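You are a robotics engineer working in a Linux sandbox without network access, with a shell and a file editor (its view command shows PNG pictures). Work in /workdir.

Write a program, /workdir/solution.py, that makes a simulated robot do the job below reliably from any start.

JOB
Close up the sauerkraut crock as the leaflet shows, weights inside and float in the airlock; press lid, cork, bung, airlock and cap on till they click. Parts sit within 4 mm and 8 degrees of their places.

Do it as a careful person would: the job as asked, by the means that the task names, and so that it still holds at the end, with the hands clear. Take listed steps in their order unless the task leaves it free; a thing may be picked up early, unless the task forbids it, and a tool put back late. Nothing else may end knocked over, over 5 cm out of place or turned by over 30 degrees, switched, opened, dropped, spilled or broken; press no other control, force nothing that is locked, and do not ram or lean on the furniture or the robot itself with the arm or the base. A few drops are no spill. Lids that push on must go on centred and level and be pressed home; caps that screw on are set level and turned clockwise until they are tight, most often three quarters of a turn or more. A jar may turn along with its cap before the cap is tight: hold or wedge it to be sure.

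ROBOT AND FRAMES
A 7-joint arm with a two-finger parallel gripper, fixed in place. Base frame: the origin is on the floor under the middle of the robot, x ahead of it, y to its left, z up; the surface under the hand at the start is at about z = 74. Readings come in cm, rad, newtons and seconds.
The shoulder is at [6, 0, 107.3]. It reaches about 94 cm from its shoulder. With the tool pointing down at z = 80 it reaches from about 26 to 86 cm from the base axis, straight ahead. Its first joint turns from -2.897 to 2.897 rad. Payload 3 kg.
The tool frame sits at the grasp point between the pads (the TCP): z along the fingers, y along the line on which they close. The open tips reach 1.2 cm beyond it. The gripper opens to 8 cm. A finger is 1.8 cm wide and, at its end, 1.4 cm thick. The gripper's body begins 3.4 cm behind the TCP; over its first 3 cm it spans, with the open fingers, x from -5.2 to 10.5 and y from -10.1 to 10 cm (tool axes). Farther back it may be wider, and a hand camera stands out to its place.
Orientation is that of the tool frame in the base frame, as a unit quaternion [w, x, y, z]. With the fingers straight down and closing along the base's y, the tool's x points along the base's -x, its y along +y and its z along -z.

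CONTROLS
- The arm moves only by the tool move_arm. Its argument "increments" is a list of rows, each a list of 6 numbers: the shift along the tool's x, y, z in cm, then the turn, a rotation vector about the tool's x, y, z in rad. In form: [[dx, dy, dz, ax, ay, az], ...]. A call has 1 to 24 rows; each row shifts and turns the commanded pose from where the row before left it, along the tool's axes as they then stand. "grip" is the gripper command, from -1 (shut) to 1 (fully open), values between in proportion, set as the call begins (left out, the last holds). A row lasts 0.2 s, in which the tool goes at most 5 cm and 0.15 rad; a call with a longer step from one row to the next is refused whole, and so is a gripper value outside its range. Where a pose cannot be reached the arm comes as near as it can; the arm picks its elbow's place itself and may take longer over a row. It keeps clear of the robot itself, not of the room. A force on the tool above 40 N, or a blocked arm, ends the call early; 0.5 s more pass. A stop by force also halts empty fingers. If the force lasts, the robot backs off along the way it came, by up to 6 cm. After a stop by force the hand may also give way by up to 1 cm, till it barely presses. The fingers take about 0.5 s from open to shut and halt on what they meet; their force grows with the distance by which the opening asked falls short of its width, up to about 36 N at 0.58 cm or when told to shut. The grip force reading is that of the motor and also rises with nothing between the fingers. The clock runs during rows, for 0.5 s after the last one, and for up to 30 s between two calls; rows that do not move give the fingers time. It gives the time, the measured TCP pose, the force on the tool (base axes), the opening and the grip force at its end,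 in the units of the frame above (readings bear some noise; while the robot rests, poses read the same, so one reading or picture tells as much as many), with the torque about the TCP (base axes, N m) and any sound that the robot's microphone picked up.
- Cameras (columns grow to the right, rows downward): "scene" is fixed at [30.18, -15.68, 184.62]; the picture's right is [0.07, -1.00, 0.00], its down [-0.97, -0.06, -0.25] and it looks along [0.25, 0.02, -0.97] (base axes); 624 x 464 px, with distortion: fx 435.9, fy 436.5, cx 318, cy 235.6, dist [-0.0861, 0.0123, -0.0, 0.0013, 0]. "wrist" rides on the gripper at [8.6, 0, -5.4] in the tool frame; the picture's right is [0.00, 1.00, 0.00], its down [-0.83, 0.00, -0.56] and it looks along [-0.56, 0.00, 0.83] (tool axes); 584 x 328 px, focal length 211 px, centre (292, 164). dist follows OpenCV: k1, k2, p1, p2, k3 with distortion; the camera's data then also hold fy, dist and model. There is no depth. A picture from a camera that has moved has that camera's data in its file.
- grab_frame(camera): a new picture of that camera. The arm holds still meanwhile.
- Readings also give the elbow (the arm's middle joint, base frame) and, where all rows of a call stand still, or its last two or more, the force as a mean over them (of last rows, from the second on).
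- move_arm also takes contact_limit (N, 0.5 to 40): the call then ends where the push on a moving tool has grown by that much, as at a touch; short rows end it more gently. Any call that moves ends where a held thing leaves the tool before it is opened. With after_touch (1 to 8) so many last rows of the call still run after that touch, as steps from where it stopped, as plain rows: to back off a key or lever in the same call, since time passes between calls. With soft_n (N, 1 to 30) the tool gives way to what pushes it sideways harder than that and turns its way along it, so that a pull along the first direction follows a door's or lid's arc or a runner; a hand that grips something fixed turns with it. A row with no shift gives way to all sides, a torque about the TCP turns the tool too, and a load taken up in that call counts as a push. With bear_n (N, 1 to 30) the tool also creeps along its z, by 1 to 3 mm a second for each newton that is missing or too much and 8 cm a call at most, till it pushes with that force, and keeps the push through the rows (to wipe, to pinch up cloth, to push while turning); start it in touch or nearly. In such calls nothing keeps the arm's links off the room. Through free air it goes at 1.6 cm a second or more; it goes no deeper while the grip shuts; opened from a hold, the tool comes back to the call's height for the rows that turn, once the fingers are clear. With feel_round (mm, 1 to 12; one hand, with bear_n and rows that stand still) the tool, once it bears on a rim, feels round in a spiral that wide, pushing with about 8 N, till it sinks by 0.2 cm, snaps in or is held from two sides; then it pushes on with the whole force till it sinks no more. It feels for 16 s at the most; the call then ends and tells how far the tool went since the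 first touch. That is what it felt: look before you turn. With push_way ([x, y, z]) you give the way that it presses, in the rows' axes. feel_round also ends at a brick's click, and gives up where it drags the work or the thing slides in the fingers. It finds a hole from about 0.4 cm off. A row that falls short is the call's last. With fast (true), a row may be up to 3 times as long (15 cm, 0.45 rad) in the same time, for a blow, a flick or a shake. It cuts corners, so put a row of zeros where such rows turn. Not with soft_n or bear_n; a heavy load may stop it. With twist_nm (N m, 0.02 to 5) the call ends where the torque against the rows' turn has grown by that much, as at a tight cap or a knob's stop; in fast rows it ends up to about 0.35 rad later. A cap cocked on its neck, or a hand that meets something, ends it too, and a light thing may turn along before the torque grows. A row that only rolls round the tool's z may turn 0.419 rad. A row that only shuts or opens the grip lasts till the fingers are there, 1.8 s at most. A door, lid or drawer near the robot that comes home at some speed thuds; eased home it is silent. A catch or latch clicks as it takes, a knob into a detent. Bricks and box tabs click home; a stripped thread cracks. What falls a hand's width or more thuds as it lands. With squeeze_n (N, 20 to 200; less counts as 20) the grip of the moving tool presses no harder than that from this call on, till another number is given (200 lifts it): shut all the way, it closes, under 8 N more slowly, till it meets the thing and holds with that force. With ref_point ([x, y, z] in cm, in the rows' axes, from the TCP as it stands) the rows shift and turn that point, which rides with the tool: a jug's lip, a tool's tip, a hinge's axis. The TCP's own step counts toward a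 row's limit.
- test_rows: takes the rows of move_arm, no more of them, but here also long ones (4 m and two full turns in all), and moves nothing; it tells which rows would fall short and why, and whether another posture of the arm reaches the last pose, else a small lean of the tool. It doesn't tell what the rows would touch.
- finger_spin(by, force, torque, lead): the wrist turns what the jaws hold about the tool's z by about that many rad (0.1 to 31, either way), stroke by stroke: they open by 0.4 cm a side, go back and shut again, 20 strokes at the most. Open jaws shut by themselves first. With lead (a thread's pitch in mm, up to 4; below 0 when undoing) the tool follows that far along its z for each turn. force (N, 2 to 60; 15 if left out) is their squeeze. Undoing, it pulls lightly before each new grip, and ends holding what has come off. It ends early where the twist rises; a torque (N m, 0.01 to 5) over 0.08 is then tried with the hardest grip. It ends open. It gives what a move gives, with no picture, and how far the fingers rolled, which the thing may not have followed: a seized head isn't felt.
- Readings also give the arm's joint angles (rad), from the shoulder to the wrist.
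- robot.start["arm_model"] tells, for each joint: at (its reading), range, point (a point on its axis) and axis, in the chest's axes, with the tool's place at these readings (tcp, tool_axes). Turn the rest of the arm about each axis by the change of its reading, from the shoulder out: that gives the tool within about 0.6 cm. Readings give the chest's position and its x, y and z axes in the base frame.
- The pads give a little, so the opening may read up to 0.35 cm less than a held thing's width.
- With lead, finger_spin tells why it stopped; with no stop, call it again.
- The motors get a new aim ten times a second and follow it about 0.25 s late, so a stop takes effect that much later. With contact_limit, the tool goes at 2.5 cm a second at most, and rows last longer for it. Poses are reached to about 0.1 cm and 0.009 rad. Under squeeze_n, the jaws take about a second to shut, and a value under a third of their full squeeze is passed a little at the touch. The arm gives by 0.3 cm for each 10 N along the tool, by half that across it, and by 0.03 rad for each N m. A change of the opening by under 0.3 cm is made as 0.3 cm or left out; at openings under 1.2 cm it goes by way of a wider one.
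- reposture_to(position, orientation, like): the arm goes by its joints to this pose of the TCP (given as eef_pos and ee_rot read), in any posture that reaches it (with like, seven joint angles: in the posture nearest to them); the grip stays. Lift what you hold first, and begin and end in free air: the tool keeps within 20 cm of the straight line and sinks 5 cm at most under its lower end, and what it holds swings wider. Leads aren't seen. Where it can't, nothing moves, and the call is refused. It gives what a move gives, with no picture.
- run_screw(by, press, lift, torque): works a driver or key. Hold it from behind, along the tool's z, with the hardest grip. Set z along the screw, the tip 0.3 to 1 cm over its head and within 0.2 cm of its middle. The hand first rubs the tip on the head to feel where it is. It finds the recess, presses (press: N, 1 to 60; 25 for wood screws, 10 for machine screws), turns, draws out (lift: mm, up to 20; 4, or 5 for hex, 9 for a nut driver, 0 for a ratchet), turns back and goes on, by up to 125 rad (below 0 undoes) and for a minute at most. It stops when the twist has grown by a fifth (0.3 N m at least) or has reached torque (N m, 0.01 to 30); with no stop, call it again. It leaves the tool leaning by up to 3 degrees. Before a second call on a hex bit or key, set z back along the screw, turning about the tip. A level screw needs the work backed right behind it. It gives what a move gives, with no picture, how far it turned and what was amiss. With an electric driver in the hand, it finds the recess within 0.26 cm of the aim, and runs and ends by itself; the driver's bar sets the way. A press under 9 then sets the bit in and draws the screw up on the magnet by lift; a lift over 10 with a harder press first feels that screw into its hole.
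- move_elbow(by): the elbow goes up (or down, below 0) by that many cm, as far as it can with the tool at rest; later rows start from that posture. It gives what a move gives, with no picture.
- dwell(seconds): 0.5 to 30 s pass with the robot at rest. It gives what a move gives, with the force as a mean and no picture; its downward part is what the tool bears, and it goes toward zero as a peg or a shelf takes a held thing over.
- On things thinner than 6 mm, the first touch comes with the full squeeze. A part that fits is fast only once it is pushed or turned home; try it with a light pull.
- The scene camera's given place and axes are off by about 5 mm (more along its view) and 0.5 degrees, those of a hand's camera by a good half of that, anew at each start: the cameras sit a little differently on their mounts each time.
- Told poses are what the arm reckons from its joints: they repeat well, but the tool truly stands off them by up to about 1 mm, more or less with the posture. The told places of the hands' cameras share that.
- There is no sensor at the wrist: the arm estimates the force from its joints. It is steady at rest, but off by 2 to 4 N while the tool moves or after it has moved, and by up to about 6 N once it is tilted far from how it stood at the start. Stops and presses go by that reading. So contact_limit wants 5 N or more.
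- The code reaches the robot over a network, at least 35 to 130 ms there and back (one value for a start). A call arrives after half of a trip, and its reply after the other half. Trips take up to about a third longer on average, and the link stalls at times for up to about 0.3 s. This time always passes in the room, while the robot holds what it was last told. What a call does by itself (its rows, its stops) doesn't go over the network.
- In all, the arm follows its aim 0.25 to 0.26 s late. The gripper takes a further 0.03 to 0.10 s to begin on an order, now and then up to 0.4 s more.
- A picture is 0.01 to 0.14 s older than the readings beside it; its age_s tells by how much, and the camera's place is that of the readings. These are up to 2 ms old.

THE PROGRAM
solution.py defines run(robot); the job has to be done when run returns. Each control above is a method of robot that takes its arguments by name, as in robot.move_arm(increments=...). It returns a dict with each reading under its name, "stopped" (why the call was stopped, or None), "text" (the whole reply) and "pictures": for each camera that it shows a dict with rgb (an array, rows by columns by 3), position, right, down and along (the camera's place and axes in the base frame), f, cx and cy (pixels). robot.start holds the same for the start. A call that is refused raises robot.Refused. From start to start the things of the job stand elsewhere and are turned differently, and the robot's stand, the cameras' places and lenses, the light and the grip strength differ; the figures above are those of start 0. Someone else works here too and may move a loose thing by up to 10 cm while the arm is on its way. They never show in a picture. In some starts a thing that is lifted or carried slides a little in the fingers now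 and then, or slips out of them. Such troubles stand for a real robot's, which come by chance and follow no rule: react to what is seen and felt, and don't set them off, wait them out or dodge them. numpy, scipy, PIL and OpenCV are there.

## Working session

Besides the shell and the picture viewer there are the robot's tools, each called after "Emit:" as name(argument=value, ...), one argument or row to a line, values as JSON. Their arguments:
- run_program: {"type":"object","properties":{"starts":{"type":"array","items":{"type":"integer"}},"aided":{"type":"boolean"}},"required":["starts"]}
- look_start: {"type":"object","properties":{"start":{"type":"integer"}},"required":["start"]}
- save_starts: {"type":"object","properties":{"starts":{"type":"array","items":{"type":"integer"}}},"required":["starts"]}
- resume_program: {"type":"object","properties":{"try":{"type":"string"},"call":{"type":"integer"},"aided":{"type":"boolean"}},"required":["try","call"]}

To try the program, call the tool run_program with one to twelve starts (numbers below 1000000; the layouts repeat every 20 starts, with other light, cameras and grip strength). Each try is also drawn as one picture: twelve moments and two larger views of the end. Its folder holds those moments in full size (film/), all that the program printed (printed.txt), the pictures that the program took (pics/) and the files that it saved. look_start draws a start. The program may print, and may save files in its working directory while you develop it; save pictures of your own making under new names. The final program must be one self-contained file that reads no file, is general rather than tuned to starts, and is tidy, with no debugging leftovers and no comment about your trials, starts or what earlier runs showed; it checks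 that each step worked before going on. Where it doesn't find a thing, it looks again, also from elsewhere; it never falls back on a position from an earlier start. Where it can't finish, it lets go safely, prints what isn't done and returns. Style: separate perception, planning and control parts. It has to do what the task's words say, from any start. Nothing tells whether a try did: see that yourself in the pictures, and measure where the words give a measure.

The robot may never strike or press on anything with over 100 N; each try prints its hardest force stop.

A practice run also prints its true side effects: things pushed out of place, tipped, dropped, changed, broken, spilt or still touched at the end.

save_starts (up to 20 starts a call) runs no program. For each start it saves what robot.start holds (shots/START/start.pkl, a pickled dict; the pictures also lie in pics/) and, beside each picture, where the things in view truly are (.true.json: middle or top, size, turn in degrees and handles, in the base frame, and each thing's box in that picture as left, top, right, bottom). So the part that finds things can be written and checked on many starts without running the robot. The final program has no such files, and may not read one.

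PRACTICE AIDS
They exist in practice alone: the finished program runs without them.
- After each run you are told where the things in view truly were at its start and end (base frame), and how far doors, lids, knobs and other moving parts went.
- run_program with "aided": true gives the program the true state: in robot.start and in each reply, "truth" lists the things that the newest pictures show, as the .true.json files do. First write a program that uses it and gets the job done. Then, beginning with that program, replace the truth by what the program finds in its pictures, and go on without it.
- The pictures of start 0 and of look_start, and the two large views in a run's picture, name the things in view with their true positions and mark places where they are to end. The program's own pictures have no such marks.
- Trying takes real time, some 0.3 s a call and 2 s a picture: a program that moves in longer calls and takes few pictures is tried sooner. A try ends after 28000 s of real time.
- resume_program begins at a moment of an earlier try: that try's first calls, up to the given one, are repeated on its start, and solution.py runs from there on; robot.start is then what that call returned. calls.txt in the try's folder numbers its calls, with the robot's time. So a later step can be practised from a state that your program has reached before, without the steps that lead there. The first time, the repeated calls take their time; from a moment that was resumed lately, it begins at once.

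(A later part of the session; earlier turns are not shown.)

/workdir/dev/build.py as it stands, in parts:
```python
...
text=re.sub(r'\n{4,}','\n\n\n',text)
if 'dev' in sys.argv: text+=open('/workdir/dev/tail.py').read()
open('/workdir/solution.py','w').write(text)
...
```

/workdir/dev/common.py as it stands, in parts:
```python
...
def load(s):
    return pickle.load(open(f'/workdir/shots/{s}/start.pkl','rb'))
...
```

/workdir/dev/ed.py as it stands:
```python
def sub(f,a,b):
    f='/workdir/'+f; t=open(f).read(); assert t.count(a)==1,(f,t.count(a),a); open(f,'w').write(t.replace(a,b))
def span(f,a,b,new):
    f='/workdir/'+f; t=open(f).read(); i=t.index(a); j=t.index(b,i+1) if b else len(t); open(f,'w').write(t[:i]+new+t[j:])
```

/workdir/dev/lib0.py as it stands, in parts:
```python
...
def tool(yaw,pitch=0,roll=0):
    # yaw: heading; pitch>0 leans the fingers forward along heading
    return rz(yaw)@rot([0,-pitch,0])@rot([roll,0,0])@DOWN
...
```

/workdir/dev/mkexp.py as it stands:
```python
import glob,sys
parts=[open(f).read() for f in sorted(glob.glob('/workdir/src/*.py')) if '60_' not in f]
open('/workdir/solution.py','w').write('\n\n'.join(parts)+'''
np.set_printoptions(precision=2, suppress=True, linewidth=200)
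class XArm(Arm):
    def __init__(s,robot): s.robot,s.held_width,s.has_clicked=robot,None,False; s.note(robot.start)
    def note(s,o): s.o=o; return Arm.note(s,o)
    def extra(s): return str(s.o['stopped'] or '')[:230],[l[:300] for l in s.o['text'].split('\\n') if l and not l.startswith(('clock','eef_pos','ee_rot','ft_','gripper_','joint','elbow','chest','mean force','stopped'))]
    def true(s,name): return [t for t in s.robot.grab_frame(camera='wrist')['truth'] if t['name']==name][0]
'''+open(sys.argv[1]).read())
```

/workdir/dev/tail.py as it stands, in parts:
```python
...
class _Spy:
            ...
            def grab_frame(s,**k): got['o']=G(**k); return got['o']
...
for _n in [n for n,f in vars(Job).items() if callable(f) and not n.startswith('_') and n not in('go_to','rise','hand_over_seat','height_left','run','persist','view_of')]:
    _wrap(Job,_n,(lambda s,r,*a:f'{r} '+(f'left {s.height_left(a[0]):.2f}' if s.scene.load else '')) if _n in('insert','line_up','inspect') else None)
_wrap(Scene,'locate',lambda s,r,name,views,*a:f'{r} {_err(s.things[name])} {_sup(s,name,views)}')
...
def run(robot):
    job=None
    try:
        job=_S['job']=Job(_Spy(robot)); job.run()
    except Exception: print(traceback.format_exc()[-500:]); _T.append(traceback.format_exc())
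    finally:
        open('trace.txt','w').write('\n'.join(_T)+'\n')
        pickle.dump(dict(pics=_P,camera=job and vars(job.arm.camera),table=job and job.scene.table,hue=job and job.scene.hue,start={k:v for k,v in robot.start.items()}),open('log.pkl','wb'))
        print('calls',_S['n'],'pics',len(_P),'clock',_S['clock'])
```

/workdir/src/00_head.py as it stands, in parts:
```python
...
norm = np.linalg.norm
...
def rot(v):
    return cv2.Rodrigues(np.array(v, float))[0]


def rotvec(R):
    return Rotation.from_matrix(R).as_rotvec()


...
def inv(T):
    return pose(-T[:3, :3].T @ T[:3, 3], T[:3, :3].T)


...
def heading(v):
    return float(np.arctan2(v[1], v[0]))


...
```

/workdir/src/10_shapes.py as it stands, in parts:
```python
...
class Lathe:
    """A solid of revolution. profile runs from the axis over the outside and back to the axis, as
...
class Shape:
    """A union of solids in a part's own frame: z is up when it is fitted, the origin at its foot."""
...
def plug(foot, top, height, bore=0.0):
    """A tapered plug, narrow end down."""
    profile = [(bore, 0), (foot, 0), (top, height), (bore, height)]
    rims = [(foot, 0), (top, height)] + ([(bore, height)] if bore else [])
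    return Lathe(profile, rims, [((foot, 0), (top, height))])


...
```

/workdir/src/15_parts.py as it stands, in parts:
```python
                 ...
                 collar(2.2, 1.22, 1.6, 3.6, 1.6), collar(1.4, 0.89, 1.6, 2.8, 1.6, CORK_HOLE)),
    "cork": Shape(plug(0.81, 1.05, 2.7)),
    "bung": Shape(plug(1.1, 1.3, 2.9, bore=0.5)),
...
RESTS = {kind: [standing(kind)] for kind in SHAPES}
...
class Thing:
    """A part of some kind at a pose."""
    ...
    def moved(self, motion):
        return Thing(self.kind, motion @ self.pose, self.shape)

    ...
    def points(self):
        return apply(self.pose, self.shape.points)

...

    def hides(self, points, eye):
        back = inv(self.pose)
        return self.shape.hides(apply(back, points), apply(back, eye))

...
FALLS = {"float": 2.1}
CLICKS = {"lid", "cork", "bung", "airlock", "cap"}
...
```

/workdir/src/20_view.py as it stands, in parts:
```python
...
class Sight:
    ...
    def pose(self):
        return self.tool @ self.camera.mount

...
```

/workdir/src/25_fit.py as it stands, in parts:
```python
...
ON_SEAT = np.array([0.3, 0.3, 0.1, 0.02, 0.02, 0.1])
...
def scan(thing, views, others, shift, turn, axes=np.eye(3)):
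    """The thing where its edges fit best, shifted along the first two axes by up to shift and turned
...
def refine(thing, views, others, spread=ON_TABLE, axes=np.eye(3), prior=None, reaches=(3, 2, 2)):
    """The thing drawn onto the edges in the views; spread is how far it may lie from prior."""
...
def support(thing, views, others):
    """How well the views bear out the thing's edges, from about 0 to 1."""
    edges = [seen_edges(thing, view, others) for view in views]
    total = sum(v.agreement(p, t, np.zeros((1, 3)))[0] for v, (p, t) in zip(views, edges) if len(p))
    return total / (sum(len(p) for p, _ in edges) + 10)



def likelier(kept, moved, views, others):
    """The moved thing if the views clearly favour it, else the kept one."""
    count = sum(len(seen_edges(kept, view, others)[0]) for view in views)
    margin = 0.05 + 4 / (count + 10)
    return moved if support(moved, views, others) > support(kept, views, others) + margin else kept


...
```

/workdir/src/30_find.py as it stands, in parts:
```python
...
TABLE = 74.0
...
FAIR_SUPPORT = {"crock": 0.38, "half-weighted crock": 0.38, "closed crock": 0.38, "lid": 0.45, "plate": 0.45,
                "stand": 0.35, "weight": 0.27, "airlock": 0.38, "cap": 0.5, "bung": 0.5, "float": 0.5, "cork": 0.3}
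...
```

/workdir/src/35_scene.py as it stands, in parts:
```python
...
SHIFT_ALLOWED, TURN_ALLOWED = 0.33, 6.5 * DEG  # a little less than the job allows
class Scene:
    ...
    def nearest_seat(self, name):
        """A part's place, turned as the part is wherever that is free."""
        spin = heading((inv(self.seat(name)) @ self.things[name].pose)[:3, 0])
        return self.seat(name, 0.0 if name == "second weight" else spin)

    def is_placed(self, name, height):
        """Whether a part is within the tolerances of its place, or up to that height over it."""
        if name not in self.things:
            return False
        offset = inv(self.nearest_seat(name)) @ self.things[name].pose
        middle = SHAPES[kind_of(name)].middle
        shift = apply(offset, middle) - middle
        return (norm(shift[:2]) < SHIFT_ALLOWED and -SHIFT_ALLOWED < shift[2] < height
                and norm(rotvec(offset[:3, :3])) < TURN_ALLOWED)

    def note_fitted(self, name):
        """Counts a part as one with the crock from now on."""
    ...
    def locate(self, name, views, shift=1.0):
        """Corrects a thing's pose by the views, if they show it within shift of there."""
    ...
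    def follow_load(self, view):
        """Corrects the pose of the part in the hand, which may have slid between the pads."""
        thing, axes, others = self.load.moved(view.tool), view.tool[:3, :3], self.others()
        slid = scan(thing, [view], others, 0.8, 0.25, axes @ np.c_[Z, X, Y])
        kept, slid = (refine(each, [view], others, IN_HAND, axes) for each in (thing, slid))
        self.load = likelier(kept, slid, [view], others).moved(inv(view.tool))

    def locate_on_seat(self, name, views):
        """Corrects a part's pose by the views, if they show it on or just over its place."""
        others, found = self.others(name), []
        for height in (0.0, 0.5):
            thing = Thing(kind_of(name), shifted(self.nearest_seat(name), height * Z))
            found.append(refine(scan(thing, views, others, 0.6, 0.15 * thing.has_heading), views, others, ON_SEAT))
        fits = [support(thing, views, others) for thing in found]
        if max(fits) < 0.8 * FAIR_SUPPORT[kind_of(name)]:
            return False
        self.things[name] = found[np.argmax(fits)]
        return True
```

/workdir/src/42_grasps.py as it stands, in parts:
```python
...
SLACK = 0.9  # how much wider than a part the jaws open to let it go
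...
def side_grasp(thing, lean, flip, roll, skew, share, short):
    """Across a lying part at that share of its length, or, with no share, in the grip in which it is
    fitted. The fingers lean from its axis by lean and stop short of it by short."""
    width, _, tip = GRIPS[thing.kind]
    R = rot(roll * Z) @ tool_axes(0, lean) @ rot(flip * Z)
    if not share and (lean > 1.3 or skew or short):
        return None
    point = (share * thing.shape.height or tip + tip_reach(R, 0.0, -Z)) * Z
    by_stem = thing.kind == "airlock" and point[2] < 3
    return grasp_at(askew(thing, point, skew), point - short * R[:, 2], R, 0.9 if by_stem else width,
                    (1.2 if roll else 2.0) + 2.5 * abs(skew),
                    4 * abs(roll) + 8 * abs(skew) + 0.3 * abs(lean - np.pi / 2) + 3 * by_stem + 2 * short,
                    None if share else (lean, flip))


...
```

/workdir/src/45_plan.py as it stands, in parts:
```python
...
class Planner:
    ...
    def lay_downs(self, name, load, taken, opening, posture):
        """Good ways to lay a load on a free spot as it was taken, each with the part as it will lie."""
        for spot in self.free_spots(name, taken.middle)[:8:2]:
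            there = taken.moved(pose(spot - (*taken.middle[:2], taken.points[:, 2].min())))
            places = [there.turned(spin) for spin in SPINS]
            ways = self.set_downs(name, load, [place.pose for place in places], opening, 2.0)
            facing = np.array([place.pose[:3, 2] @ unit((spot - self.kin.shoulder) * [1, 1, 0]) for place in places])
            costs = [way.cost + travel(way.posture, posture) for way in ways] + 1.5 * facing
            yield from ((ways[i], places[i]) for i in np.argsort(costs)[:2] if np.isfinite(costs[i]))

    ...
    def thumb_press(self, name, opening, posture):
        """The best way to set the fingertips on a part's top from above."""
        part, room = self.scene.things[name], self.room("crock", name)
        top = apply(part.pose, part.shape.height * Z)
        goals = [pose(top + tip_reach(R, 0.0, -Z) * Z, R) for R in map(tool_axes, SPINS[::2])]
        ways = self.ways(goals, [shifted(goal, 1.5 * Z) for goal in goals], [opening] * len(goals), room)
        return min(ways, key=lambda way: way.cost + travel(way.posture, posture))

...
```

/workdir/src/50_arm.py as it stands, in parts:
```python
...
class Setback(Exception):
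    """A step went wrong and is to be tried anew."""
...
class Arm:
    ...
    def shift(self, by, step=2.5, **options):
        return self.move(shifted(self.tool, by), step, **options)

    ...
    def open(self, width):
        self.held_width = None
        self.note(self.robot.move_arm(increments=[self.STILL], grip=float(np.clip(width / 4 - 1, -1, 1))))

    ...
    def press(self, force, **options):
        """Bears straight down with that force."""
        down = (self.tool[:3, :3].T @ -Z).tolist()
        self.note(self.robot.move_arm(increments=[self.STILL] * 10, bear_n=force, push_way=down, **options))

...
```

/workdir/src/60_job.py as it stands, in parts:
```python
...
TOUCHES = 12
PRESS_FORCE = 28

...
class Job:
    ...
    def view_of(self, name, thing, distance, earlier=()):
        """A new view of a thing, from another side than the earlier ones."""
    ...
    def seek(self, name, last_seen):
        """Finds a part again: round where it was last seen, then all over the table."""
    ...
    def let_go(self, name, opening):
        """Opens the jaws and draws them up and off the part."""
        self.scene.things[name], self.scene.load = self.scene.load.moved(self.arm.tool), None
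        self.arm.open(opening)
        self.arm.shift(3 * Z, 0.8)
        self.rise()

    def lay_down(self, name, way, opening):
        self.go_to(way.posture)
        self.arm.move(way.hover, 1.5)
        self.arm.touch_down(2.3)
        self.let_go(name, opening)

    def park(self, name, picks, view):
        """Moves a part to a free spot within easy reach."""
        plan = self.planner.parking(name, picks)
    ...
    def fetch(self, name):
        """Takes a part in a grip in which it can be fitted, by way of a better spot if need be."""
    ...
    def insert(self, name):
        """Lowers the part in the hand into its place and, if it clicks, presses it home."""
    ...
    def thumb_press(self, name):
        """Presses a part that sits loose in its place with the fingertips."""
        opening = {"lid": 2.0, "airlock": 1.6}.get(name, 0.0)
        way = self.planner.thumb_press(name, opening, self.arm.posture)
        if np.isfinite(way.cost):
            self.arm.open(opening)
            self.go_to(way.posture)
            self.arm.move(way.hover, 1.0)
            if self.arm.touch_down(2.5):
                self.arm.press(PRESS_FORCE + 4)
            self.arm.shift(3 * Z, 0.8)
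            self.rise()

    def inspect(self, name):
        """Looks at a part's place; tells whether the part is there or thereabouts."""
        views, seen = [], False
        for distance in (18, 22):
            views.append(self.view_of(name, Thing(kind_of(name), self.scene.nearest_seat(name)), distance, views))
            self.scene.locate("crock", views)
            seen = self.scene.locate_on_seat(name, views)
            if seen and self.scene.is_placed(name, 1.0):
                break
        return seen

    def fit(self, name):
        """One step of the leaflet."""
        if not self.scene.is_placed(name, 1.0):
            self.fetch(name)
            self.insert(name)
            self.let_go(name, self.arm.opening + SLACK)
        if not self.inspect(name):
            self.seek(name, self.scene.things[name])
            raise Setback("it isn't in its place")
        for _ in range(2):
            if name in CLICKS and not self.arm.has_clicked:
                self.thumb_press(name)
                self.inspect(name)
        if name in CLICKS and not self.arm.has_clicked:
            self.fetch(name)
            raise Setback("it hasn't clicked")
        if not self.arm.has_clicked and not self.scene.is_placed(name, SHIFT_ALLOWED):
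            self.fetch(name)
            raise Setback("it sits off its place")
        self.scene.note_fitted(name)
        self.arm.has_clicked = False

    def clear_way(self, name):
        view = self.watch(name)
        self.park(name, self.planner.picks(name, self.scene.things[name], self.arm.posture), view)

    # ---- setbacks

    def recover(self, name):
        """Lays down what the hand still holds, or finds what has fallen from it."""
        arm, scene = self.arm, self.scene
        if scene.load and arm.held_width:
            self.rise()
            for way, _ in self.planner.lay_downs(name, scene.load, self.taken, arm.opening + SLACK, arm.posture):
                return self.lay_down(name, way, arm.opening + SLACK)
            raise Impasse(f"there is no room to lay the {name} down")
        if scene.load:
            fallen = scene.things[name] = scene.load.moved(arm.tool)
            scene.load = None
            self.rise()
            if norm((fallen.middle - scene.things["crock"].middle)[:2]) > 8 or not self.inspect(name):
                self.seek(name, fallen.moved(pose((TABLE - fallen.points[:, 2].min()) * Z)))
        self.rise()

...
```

View /workdir/view/t.png

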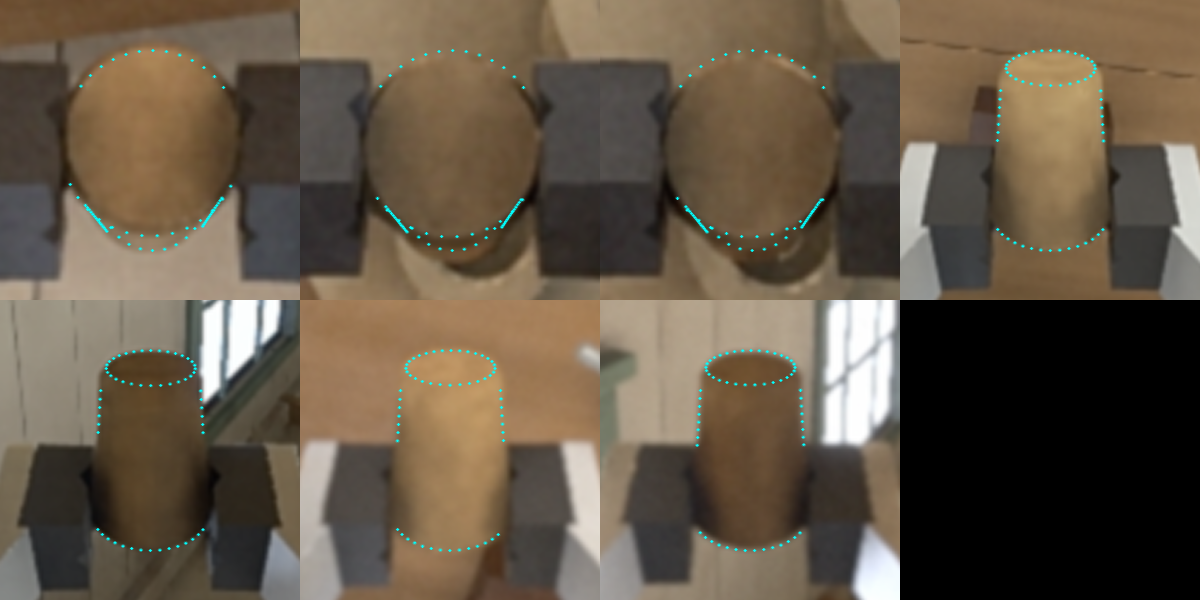

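```bash
cd /workdir; python - <<'EOF'
import sys; sys.path.insert(0,'dev')
from ed import *
sub('src/15_parts.py','''"cork": Shape(plug(0.81, 1.05, 2.7)),''','''"cork": Shape(Lathe([(0, 0), (0.72, 0), (0.82, 0.3), (1.0, 2.68), (0, 2.68)],
                        rims=[(0.72, 0), (1.0, 2.68)], sides=[((0.82, 0.3), (1.03, 2.55))])),''')
sub('src/15_parts.py','''    def hides(self, points, eye):
        back = inv(self.pose)''','''    def at_rest(self, height):
        """The thing as it would most nearly rest on a surface at that height."""
        rest = min(RESTS[self.kind], key=lambda each: abs(each[2, 2] - self.pose[2, 2]))
        way = 2 if abs(rest[2, 2]) < 0.5 else 0
        turn = rot((heading(self.pose[:3, way]) - heading(rest[:3, way])) * Z)
        return Thing(self.kind, pose((*self.middle[:2], height), turn) @ rest)

    def hides(self, points, eye):
        back = inv(self.pose)''')
sub('src/42_grasps.py','+ 3 * by_stem + 2 * short,','+ 3 * by_stem + 2 * short\n                    + 3 * (not share and not flip),')
sub('src/42_grasps.py','''fitted. The fingers lean from its axis by lean and stop short of it by short."""''','''fitted, best with flip, which has the camera over it. The fingers lean from its axis by lean and stop
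    short of it by short."""''')
sub('src/45_plan.py','''            there = taken.moved(pose(spot - (*taken.middle[:2], taken.points[:, 2].min())))
''','''            there = taken.moved(pose(spot - taken.middle)).at_rest(TABLE)
''')
span('src/35_scene.py','    def locate_on_seat',None,'''    def locate_on_seat(self, name, views):
        """Corrects the pose of a part that was let go in its place, if the views show it there."""
        known, others = self.things[name], self.others(name)
        shifted_thing = scan(known, views, others, 0.6, 0.15 * known.has_heading)
        thing = likelier(*(refine(each, views, others, ON_SEAT) for each in (known, shifted_thing)), views, others)
        if support(thing, views, others) < 0.8 * FAIR_SUPPORT[thing.kind]:
            return False
        self.things[name] = thing
        return True
''')
sub('src/35_scene.py','slid = scan(thing, [view], others, 0.8, 0.25, axes','slid = scan(thing, [view], others, 0.8, 0.25 * (thing.kind != "cork"), axes')
span('src/60_job.py','    def inspect','    def clear_way','''    def inspect(self, name):
        """Looks at a part that was let go in its place, and finds it again if it isn't there."""
        scene, views, seen = self.scene, [], False
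        for distance in (18, 22):
            views.append(self.view_of(name, scene.things[name], distance, views))
            if name != "lid":
                scene.locate("crock", views)
            seen = scene.locate_on_seat(name, views)
            if seen and scene.is_placed(name, 1.0):
                return
        if not seen:
            self.seek(name, scene.things[name].at_rest(TABLE))

    def secure(self, name):
        """Whether a part is in its place, and has clicked if it should; presses on it if need be."""
        self.inspect(name)
        if name not in CLICKS:
            return self.scene.is_placed(name, SHIFT_ALLOWED)
        for _ in range(2):
            if not self.arm.has_clicked and self.scene.is_placed(name, 1.0, 3):
                self.thumb_press(name)
                self.inspect(name)
        return self.arm.has_clicked

    def fit(self, name):
        """One step of the leaflet."""
        for again in range(3):
            if again or not self.scene.is_placed(name, 1.0):
                self.fetch(name)
                self.insert(name)
                self.let_go(name, self.arm.opening + SLACK)
                self.scene.things[name] = self.scene.things[name].moved(pose(-FALLS.get(name, 0.0) * Z))
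            if self.secure(name):
                self.arm.has_clicked = False
                return self.scene.note_fitted(name)
            print(f"The {name} doesn't sit right.")
        raise Setback("it won't sit in its place")

''')
sub('src/35_scene.py','''    def is_placed(self, name, height):
        """Whether a part is within the tolerances of its place, or up to that height over it."""''','''    def is_placed(self, name, height, leeway=1):
        """Whether a part is within leeway times the tolerances of its place, or up to that height over it."""''')
sub('src/35_scene.py','''norm(shift[:2]) < SHIFT_ALLOWED and -SHIFT_ALLOWED < shift[2] < height
                and norm(rotvec(offset[:3, :3])) < TURN_ALLOWED)''','''norm(shift[:2]) < leeway * SHIFT_ALLOWED and -leeway * SHIFT_ALLOWED < shift[2] < height
                and norm(rotvec(offset[:3, :3])) < leeway * TURN_ALLOWED)''')
sub('src/60_job.py','''        self.let_go(name, opening)

    def park''','''        self.let_go(name, opening)
        self.scene.things[name] = self.scene.things[name].at_rest(TABLE)

    def park''')
sub('src/60_job.py','''            if norm((fallen.middle - scene.things["crock"].middle)[:2]) > 8 or not self.inspect(name):
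                self.seek(name, fallen.moved(pose((TABLE - fallen.points[:, 2].min()) * Z)))
''','''            if norm((fallen.middle - scene.things["crock"].middle)[:2]) < 8:
                scene.things[name] = Thing(fallen.kind, scene.nearest_seat(name))
                self.inspect(name)
            else:
                self.seek(name, fallen.at_rest(TABLE))
''')
sub('src/60_job.py','self.arm.press(PRESS_FORCE + 4)','self.arm.press(PRESS_FORCE)')
sub('src/60_job.py','PRESS_FORCE = 28','PRESS_FORCE = 30')
sub('dev/tail.py',"if _n in('insert','line_up','inspect')","if _n in('insert','line_up','secure')")
sub('dev/tail.py',"print(traceback.format_exc()[-500:])","print(traceback.format_exc()[-200:])")
EOF
python dev/build.py dev
```

```text
1953 lines; long: [1422, 1423]
```

Emit:
run_program(
  starts=[0,2,3],
  aided=true,
)

```text
start 0: the program ran to its end; ended at 162 s after 118 calls; force stops 0; side effects: none; picture: runs/019_start0/film.png
truly, at the start (base frame, cm): sauerkraut crock middle [44.9, -11.8, 80.0], turned -174.0 degrees; cabbage plate middle [66.7, -22.7, 76.1], turned -179.0 degrees; crock weight middle [53.0, -42.1, 75.6], turned 24.0 degrees; crock weight middle [84.9, -1.8, 75.6], turned -61.0 degrees; airlock float middle [63.8, 32.9, 75.5], turned 179.0 degrees; crock lid middle [66.4, 7.0, 75.8], turned -91.0 degrees; cork middle [78.4, 15.8, 74.9], turned -17.0 degrees; rubber bung middle [54.0, 11.8, 75.5], turned 134.0 degrees; airlock middle [91.8, 13.9, 75.8], turned 124.0 degrees; airlock cap middle [44.5, 10.3, 74.6], turned 118.0 degrees; airlock stand middle [72.0, 26.0, 75.3], turned -90.0 degrees
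truly, at the end (base frame, cm): sauerkraut crock middle [44.9, -11.8, 80.0], turned -174.0 degrees; cabbage plate middle [44.9, -11.7, 82.5], turned -179.0 degrees; crock weight middle [53.0, -42.1, 75.6], turned 24.0 degrees; crock weight middle [84.9, -1.8, 75.6], turned -61.0 degrees; airlock float middle [63.8, 32.9, 75.5], turned 179.0 degrees; crock lid middle [66.4, 7.0, 75.8], turned -91.0 degrees; cork middle [78.4, 15.8, 74.9], turned -17.0 degrees; rubber bung middle [54.0, 11.8, 75.5], turned 134.0 degrees; airlock middle [91.8, 13.9, 75.8], turned 124.0 degrees
The plate doesn't sit right.
The plate: it has moved.
The plate: it has moved.
The plate: it has moved.
The plate: it has moved.
The plate: it has moved.
The plate: it has moved.
Stopped: the plate could not be fitted. Not fitted: plate, first weight, second weight, lid, cork, bung, airlock, float, cap.
calls 118 pics 28 clock 161.5

start 2: the program ran to its end; ended at 493 s after 344 calls; force stops 0; side effects: none; picture: runs/019_start2/film.png
truly, at the start (base frame, cm): sauerkraut crock middle [56.5, -5.4, 80.0], turned 98.0 degrees; cabbage plate middle [49.0, -26.0, 76.1], turned -153.0 degrees; crock weight middle [69.5, -35.2, 75.6], turned -38.0 degrees; crock weight middle [75.5, -12.1, 75.6], turned 107.0 degrees; airlock float middle [75.0, 24.6, 75.5], turned 104.0 degrees; crock lid middle [60.8, 14.4, 75.8], turned -163.0 degrees; cork middle [62.4, 32.0, 74.9], turned -156.0 degrees; rubber bung middle [74.4, 9.3, 75.5], turned 70.0 degrees; airlock middle [57.3, 40.9, 75.8], turned -72.0 degrees; airlock cap middle [46.3, 18.9, 74.6], turned 32.0 degrees
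truly, at the end (base frame, cm): sauerkraut crock middle [56.5, -5.4, 80.0], turned 98.0 degrees; airlock float middle [75.0, 24.6, 75.5], turned 104.0 degrees; crock lid middle [56.5, -5.4, 87.0], turned -179.0 degrees; rubber bung middle [74.4, 9.3, 75.5], turned 70.0 degrees; airlock middle [57.3, 40.9, 75.8], turned -72.0 degrees; airlock cap middle [46.3, 18.9, 74.6], turned 32.0 degrees
The plate: it slipped out of the fingers.
The cork: it slipped out of the fingers.
Stopped: the cork is nowhere to be seen. Not fitted: cork, bung, airlock, float, cap.
calls 344 pics 77 clock 493.2

start 3: the program ran to its end; ended at 344 s after 240 calls; force stops 0; side effects: none; picture: runs/019_start3/film.png
truly, at the start (base frame, cm): sauerkraut crock middle [64.9, -4.7, 80.0], turned -103.0 degrees; cabbage plate middle [45.2, -16.3, 76.1], turned -35.0 degrees; crock weight middle [71.2, -40.2, 75.6], turned 173.0 degrees; crock weight middle [72.3, -27.9, 75.6], turned -82.0 degrees; airlock float middle [51.2, 9.8, 75.5], turned -71.0 degrees; crock lid middle [66.6, 14.5, 75.8], turned -98.0 degrees; cork middle [47.8, 20.2, 74.9], turned -163.0 degrees; rubber bung middle [88.5, 20.1, 75.5], turned -149.0 degrees; airlock middle [55.6, 31.9, 75.8], turned -16.0 degrees; airlock cap middle [74.1, 42.1, 74.6], turned -132.0 degrees; airlock stand middle [72.0, 31.0, 75.3], turned -90.0 degrees
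truly, at the end (base frame, cm): sauerkraut crock middle [64.9, -4.7, 80.0], turned -103.0 degrees; cabbage plate middle [65.0, -4.9, 82.5], turned -19.0 degrees; crock weight middle [62.1, -6.6, 82.5], turned 117.0 degrees; crock weight middle [67.8, -3.3, 82.5], turned -61.0 degrees; airlock float middle [51.2, 9.8, 75.5], turned -71.0 degrees; crock lid middle [66.6, 14.5, 75.8], turned -98.0 degrees; cork middle [47.8, 20.2, 74.9], turned -163.0 degrees; rubber bung middle [88.5, 20.1, 75.5], turned -149.0 degrees; airlock middle [55.6, 31.9, 75.8], turned -16.0 degrees; airlock cap middle [74.1, 42.1, 74.6], turned -132.0 degrees; leaflet middle [90.9, -23.1, 87.3], turned -84.0 degrees; airlock stand middle [72.0, 31.0, 75.3], turned -90.0 degrees
The second weight doesn't sit right.
The second weight: it has moved.
The second weight doesn't sit right.
The second weight: it has moved.
The second weight: it has moved.
The second weight: the fingers missed it.
The second weight: it has moved.
The second weight: the fingers missed it.
Stopped: the second weight could not be fitted. Not fitted: second weight, lid, cork, bung, airlock, float, cap.
calls 240 pics 47 clock 343.7
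```

```bash
cd /workdir; dev/tr 019_start0 44 80 | grep -v '> '; echo; dev/tr 019_start3 130 185| grep -v '> ' | head -40; echo;  dev/tr 019_start2 28 | grep -B3 -A3 'left the tool' | cut -c1-150
```

```text
44 < follow_load None held [-0.08 0.01 3.27] err [0.05 0.03 -0.06] tilt 0.1/0 yaw 0/-179.0 sup 0.77
48 < follow_load None held [-0.08 0.01 3.27] err [0.06 0.06 -0.12] tilt 0.1/0 yaw 0/-179.0 sup 0.74
48 < locate crock True err [-0.02 -0.01 -0.05] tilt 0.0/0 yaw -0/-174.0 sup [0.81] n [283]
51 < follow_load None held [-0.08 0.01 3.27] err [0.02 0.05 -0.06] tilt 0.1/0 yaw 0/-179.0 sup 0.75
51 < locate crock True err [-0.02 -0.01 -0.09] tilt 0.0/0 yaw -0/-174.0 sup [0.82] n [345]
51 < line_up plate 1.7763568394002505e-15 left 6.44
54 . move 24 {'contact_limit': 5} p [44.78 -11.75 86.41] F [-0. -2. 1.] w 1.79 TOUCH 
54 < note_touch [-0.01 0.07 2.84] rim 5.60 True
54 < insert plate None left 2.84
60 < locate crock True err [-0.02 -0.02 -0.14] tilt 0.0/0 yaw -0/-174.0 sup [0.7] n [298]
60 < locate_on_seat plate True err [-0.08 -0.13 2.59] tilt 0.9/0 yaw -0/-179.0 off [-0.06 0.03 2.72] sup [0.36] n [238]
64 < locate crock True err [-0.04 -0.04 -0.2 ] tilt 0.0/0 yaw -0/-174.0 sup [0.73 0.83] n [321, 267]
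64 < locate_on_seat plate True err [-0.04 -0.11 2.41] tilt 1.8/0 yaw 0/-179.0 off [-0.05 0.08 2.61] sup [0.4 0.54] n [236, 197]
64 < secure plate False 
67 < locate plate True err [-0.03 -0.45 2.41] tilt 1.8/0 yaw 8/-179.0 sup [0.64] n [191]
67 < direct_pick plate 1.7 [0. -0.]
72 < locate plate False err [-0.03 -0.45 2.41] tilt 1.8/0 yaw 8/-179.0 sup [0.64 0.16] n [191, 349]
72 !! Setback it has moved
72 !! Setback it has moved
72 !! Setback it has moved
76 < locate plate True err [-0.07 -0.06 2.41] tilt 1.8/0 yaw -12/-179.0 sup [0.62] n [210]
76 < direct_pick plate 1.6 [0. -0.]

133 < locate crock True err [0.08 -0.04 -0.05] tilt 0.0/0 yaw -59/-103.0 sup [0.69] n [494]
133 < locate_on_seat second weight True err [0.03 0. 1.39] tilt 1.6/0 yaw 121/121.0 off [-0.08 0.29 1.48] sup [0.46] n [240]
137 < locate crock True err [0.08 -0.04 -0.06] tilt 0.0/0 yaw -58/-103.0 sup [0.68 0.75] n [497, 563]
137 < locate_on_seat second weight True err [0.05 0. 1.11] tilt 2.2/0 yaw 121/121.0 off [-0.06 0.29 1.2 ] sup [0.49 0.26] n [233, 201]
137 < secure second weight False 
140 < locate second weight True err [-0. -0.27 1.11] tilt 2.2/0 yaw 123/121.0 sup [0.43] n [193]
140 < direct_pick second weight 1.2 [0. -90.]
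146 < locate second weight False err [-0. -0.27 1.11] tilt 2.2/0 yaw 123/121.0 sup [0.43 0.21] n [193, 208]
146 !! Setback it has moved
146 !! Setback it has moved
146 !! Setback it has moved
150 < locate second weight True err [0.07 -0.12 1.11] tilt 2.2/0 yaw 119/121.0 sup [0.54] n [188]
150 < direct_pick second weight 0.9 [0. -90.]
155 < locate second weight True err [0.01 -0.09 1.11] tilt 2.2/0 yaw 117/121.0 sup [0.53 0.24] n [189, 215]
163 < follow_load None held [-3.11 -0.05 3.78] err [-0.16 0.01 0.26] tilt 1.8/1 yaw 118/119.0 sup 0.57
167 < follow_load None held [-3.28 -0.08 3.96] err [0.08 0.16 0.17] tilt 0.6/2 yaw 122/122.0 sup 0.65
167 < locate crock True err [-0.03 0.03 -0.05] tilt 0.0/0 yaw -58/-103.0 sup [0.67] n [343]
170 < follow_load None held [-3.27 -0.09 3.96] err [0.04 0.13 0.14] tilt 0.3/1 yaw 122/122.0 sup 0.59
170 < locate crock True err [0.01 0.06 -0.05] tilt 0.0/0 yaw -58/-103.0 sup [0.67] n [380]
170 < line_up second weight 0.0 left 5.87
174 . move 24 {'contact_limit': 5} p [62.07 -6.33 86.2 ] F [-0. -1. -2.] w 1.14 TOUCH a 
174 < note_touch [-0.06 0.03 1.39] rim 5.10 True
174 < insert second weight None left 1.40
180 < locate crock True err [0.07 -0.03 -0.03] tilt 0.0/0 yaw -59/-103.0 sup [0.67] n [480]
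180 < locate_on_seat second weight True err [0.12 0.19 1.36] tilt 0.9/0 yaw 123/117.0 off [-0.15 0.04 1.38] sup [0.54] n [233]
184 < locate crock True err [0.09 -0.03 -0.07] tilt 0.0/0 yaw -59/-103.0 sup [0.67 0.73] n [478, 557]
184 < locate_on_seat second weight True err [0.11 0.21 1.51] tilt 0.4/0 yaw 123/117.0 off [-0.16 0.06 1.59] sup [0.51 0.35] n [239, 195]
184 < secure second weight False 

31 < direct_pick plate 1.5 [0. -0.]
31 > take plate
37 < locate plate True err [-0.09 0.02 0. ] tilt 0.0/0 yaw 0/-153.0 sup [0.78 0.77] n [210, 325]
43 . move 4 p [48.9 -25.98 92.27] F [-1. 2. -0.] w 0.0 STOP in row 4: the held thing left the tool; the 
43 !! Setback it slipped out of the fingers
43 !! Setback it slipped out of the fingers
43 !! Setback it slipped out of the fingers
--
205 > insert cork
205 > line_up cork
207 < follow_load None held [-1.93 0.02 1.12] err [0.16 0.13 0.11] tilt 85.1/85 yaw 29/-129.0 sup 0.66
208 . repo 0 p [62.42 28.75 96.08] F [-1. 0. -1.] w 0.0 STOP thing left the tool; the commanded pose is 
208 !! Setback it slipped out of the fingers
208 !! Setback it slipped out of the fingers
208 !! Setback it slipped out of the fingers
```

View /workdir/runs/019_start2/film.png

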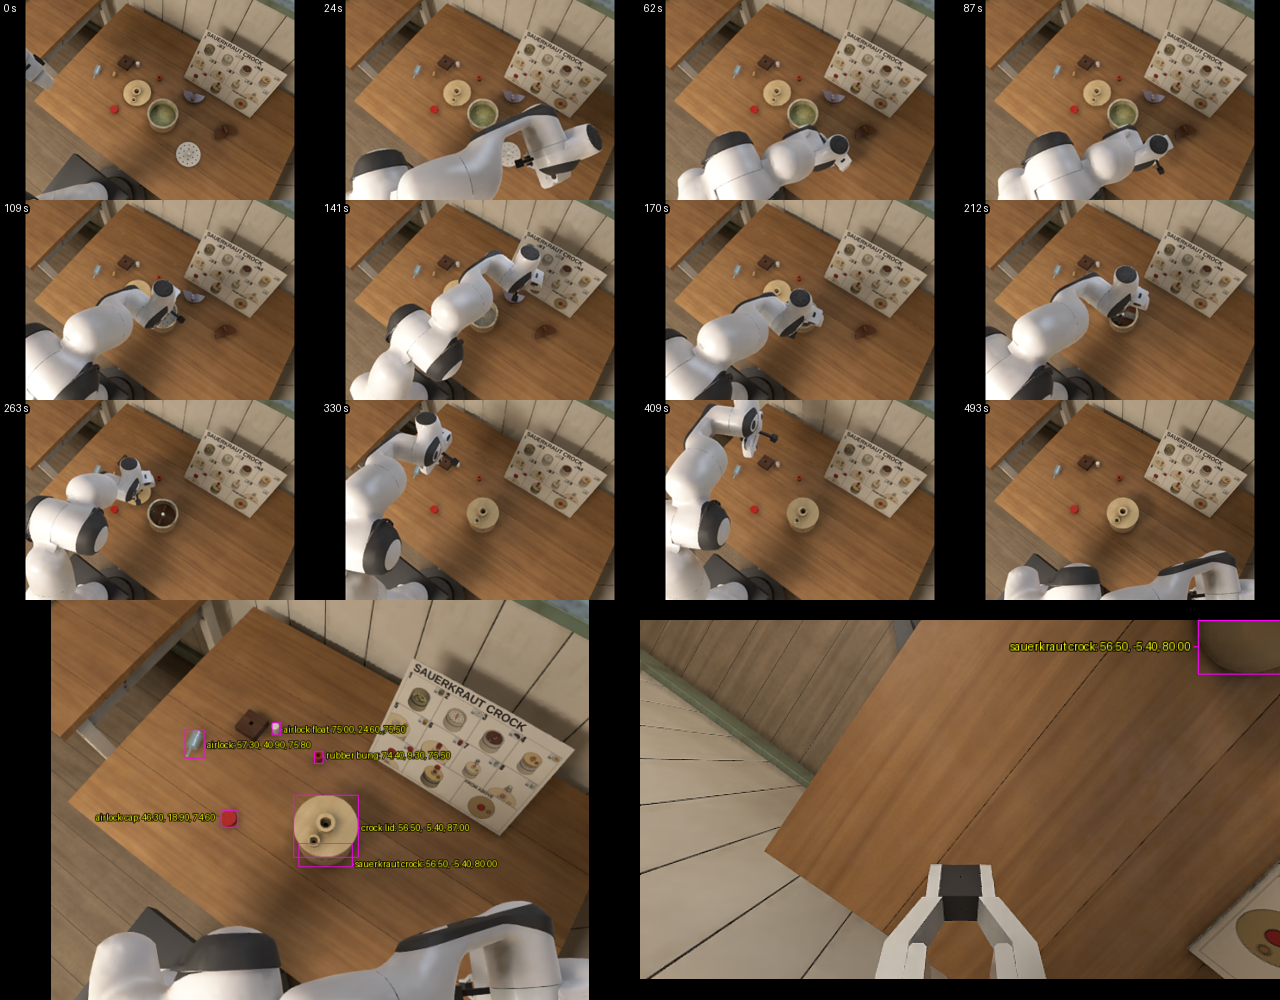

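```bash
cd /workdir; dev/tr 019_start2 198 225 all | cut -c1-150; python - <<'EOF'
import pickle
L=pickle.load(open('/workdir/runs/019_start2/log.pkl','rb'))
for i,d in enumerate(L['pics']):
    if d['call']>205: print(i,[ (t['centre'],t['tilt']) for t in d['truth'] if t['name']=='cork'],end='; ')
EOF
```

```text
199 pic 37
199 < locate cork True err [-0.11 -0.01 0.03] tilt 85.0/85 yaw 24/-156.0 sup [0.67 0.49] n [46, 64]
200 . move 11 {'contact_limit': 8} p [63.5 32.48 76.31] F [-3. 2. 0.] w 3.99 
201 . move 5 {'contact_limit': 8} p [63.35 32.49 75.56] F [-2. 1. -1.] w 3.99 
202 . move 1 {'grip': -1} p [63.33 32.49 75.56] F [-2. 1. -1.] w 1.93 
203 . move 4 p [63.36 32.51 77.07] F [-1. 0. -2.] w 1.93 
204 . move 5 p [64.73 33.02 81.36] F [-0. 2. -1.] w 1.93 
205 . move 5 p [64.69 33.05 93.75] F [-2. 0. -3.] w 1.93 
205 > insert cork
205 > line_up cork
207 pic 38
207 < follow_load None held [-1.93 0.02 1.12] err [0.16 0.13 0.11] tilt 85.1/85 yaw 29/-129.0 sup 0.66
208 . repo 0 p [62.42 28.75 96.08] F [-1. 0. -1.] w 0.0 STOP thing left the tool; the commanded pose is 
208 !! Setback it slipped out of the fingers
208 !! Setback it slipped out of the fingers
208 !! Setback it slipped out of the fingers
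208 > recover cork
209 . move 1 p [62.4 28.76 98.03] F [-1. 4. 0.] w 0.0 
209 > seek cork
210 . repo 0 p [62.07 29.29 98.56] F [-1. 0. -1.] w 0.0 
212 pic 39
212 < search 
 cork NONE
213 . repo 0 p [57.17 30.24 97.27] F [-1. 2. -2.] w 0.0 
214 . repo 0 p [50.98 32.21 95.85] F [1. 0. -2.] w 0.0 
216 pic 40
216 < search 
 cork NONE
217 . repo 0 p [58.05 26.26 96.72] F [-0. 1. -2.] w 0.0 
218 . repo 0 p [62.41 23.43 97.77] F [-3. 0. -1.] w 0.0 
220 pic 41
220 < search 
 cork NONE
221 . move 1 p [62.38 23.44 99.73] F [-2. 0. -2.] w 0.0 
221 > tour
222 . repo 0 p [54.17 29.49 101.2 ] F [-1. 2. -0.] w 0.0 
223 . repo 0 p [45.44 33.1 103.99] F [-0. 1. -0.] w 0.0 
225 pic 42
38 [([63.8, 32.6, 93.2], 85)]; 39 [([101.5, -2.0, 75.2], 86)]; 40 [([101.5, -2.0, 75.2], 86)]; 41 [([101.5, -2.0, 75.2], 86)]; 42 [([101.5, -2.0, 75.2], 86)]; 43 [([101.5, -2.0, 75.2], 86)]; 44 [([101.5, -2.0, 75.2], 86)]; 45 [([101.5, -2.0, 75.2], 86)]; 46 [([101.5, -2.0, 75.2], 86)]; 47 [([101.5, -2.0, 75.2], 86)]; 48 [([101.5, -2.0, 75.2], 86)]; 49 [([101.5, -2.0, 75.2], 86)]; 50 [([101.5, -2.0, 75.2], 86)]; 51 [([101.5, -2.0, 75.2], 86)]; 52 [([101.5, -2.0, 75.2], 86)]; 53 [([101.5, -2.0, 75.2], 86)]; 54 [([101.5, -2.0, 75.2], 86)]; 55 [([101.5, -2.0, 75.2], 86)]; 56 [([101.5, -2.0, 75.2], 86)]; 57 [([101.5, -2.0, 75.2], 86)]; 58 [([101.5, -2.0, 75.2], 86)]; 59 [([101.5, -2.0, 75.2], 86)]; 60 [([101.5, -2.0, 75.2], 86)]; 61 [([101.5, -2.0, 75.2], 86)]; 62 [([101.5, -2.0, 75.2], 86)]; 63 [([101.5, -2.0, 75.2], 86)]; 64 [([101.5, -2.0, 75.2], 86)]; 65 [([101.5, -2.0, 75.2], 86)]; 66 [([101.5, -2.0, 75.2], 86)]; 67 [([101.5, -2.0, 75.2], 86)]; 68 [([101.5, -2.0, 75.2], 86)]; 69 [([101.5, -2.0, 75.2], 86)]; 70 [([101.5, -2.0, 75.2], 86)]; 71 [([101.5, -2.0, 75.2], 86)]; 72 [([101.5, -2.0, 75.2], 86)]; 73 [([101.5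, -2.0, 75.2], 86)]; 74 [([101.5, -2.0, 75.2], 86)]; 75 [([101.5, -2.0, 75.2], 86)]; 76 [([101.5, -2.0, 75.2], 86)]; 
```

```bash
cd /workdir; cat > dev/e3.py <<'EOF'
def run(robot):
    a=XArm(robot); a.note(robot.move_arm(increments=[a.STILL],grip=1.72/4-1)); print(a.opening,a.o['gripper_force'],a.o['clock'])
    t=a.true('cork'); print(t)
    a.shift(1.5*Z,0.4); a.shift(4.3*Z,1.0);  a.shift(12.4*Z)
    for k in range(4):
        ok=a.shift(np.array([-3,-5,0]),0.8); print(a.o['clock'],a.tool[:3,3],a.opening,a.o['gripper_force'],a.extra())
        if not ok: break
    robot.dwell(seconds=2); a.shift(8*Z); print([t for t in robot.grab_frame(camera='scene')['truth']+robot.grab_frame(camera='wrist')['truth'] if t['name']=='cork'])
EOF
python dev/mkexp.py dev/e3.py
```

```text
(no output)
```

Emit:
resume_program(
  try="019_start2",
  call=201,
  aided=true,
)

```text
start 2: the program ran to its end; ended at 324 s after 12 calls; force stops 0; side effects: none; picture: runs/020_start2/film.png
truly, at the start (base frame, cm): sauerkraut crock middle [56.5, -5.4, 80.0], turned 98.0 degrees; cabbage plate middle [49.0, -26.0, 76.1], turned -153.0 degrees; crock weight middle [69.5, -35.2, 75.6], turned -38.0 degrees; crock weight middle [75.5, -12.1, 75.6], turned 107.0 degrees; airlock float middle [75.0, 24.6, 75.5], turned 104.0 degrees; crock lid middle [60.8, 14.4, 75.8], turned -163.0 degrees; cork middle [62.4, 32.0, 74.9], turned -156.0 degrees; rubber bung middle [74.4, 9.3, 75.5], turned 70.0 degrees; airlock middle [57.3, 40.9, 75.8], turned -72.0 degrees; airlock cap middle [46.3, 18.9, 74.6], turned 32.0 degrees
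truly, at the end (base frame, cm): sauerkraut crock middle [56.5, -5.4, 80.0], turned 98.0 degrees; airlock float middle [75.0, 24.6, 75.5], turned 104.0 degrees; crock lid middle [56.5, -5.4, 87.0], turned -179.0 degrees; cork middle [54.4, 19.5, 74.9], turned -81.0 degrees; rubber bung middle [74.4, 9.3, 75.5], turned 70.0 degrees; airlock middle [57.3, 40.9, 75.8], turned -72.0 degrees; airlock cap middle [46.3, 18.9, 74.6], turned 32.0 degrees
1.96 18.3 308.7
{'name': 'cork', 'centre': [62.4, 32.1, 75.0], 'size': [2.1, 2.1, 2.7], 'yaw': -135.0, 'tilt': 85, 'foot_top_z': [73.8, 76.2]}
315.4 [60.38 27.46 93.79] 1.96 19.0 ('', [])
317.6 [57.4  22.51 93.75] 1.96 18.3 ('', [])
319.7 [54.46 17.54 93.76] 1.68 0.0 ('stopped in row 8: the held thing left the tool; the commanded pose is now the measured one', ['heard: thud'])
[{'name': 'cork', 'centre': [54.4, 19.5, 74.9], 'size': [2.1, 2.1, 2.7], 'yaw': -81.0, 'tilt': 85, 'foot_top_z': [73.5, 76.3]}, {'name': 'cork', 'centre': [54.4, 19.5, 74.9], 'size': [2.1, 2.1, 2.7], 'yaw': -81.0, 'tilt': 85, 'foot_top_z': [73.5, 76.3]}]
```

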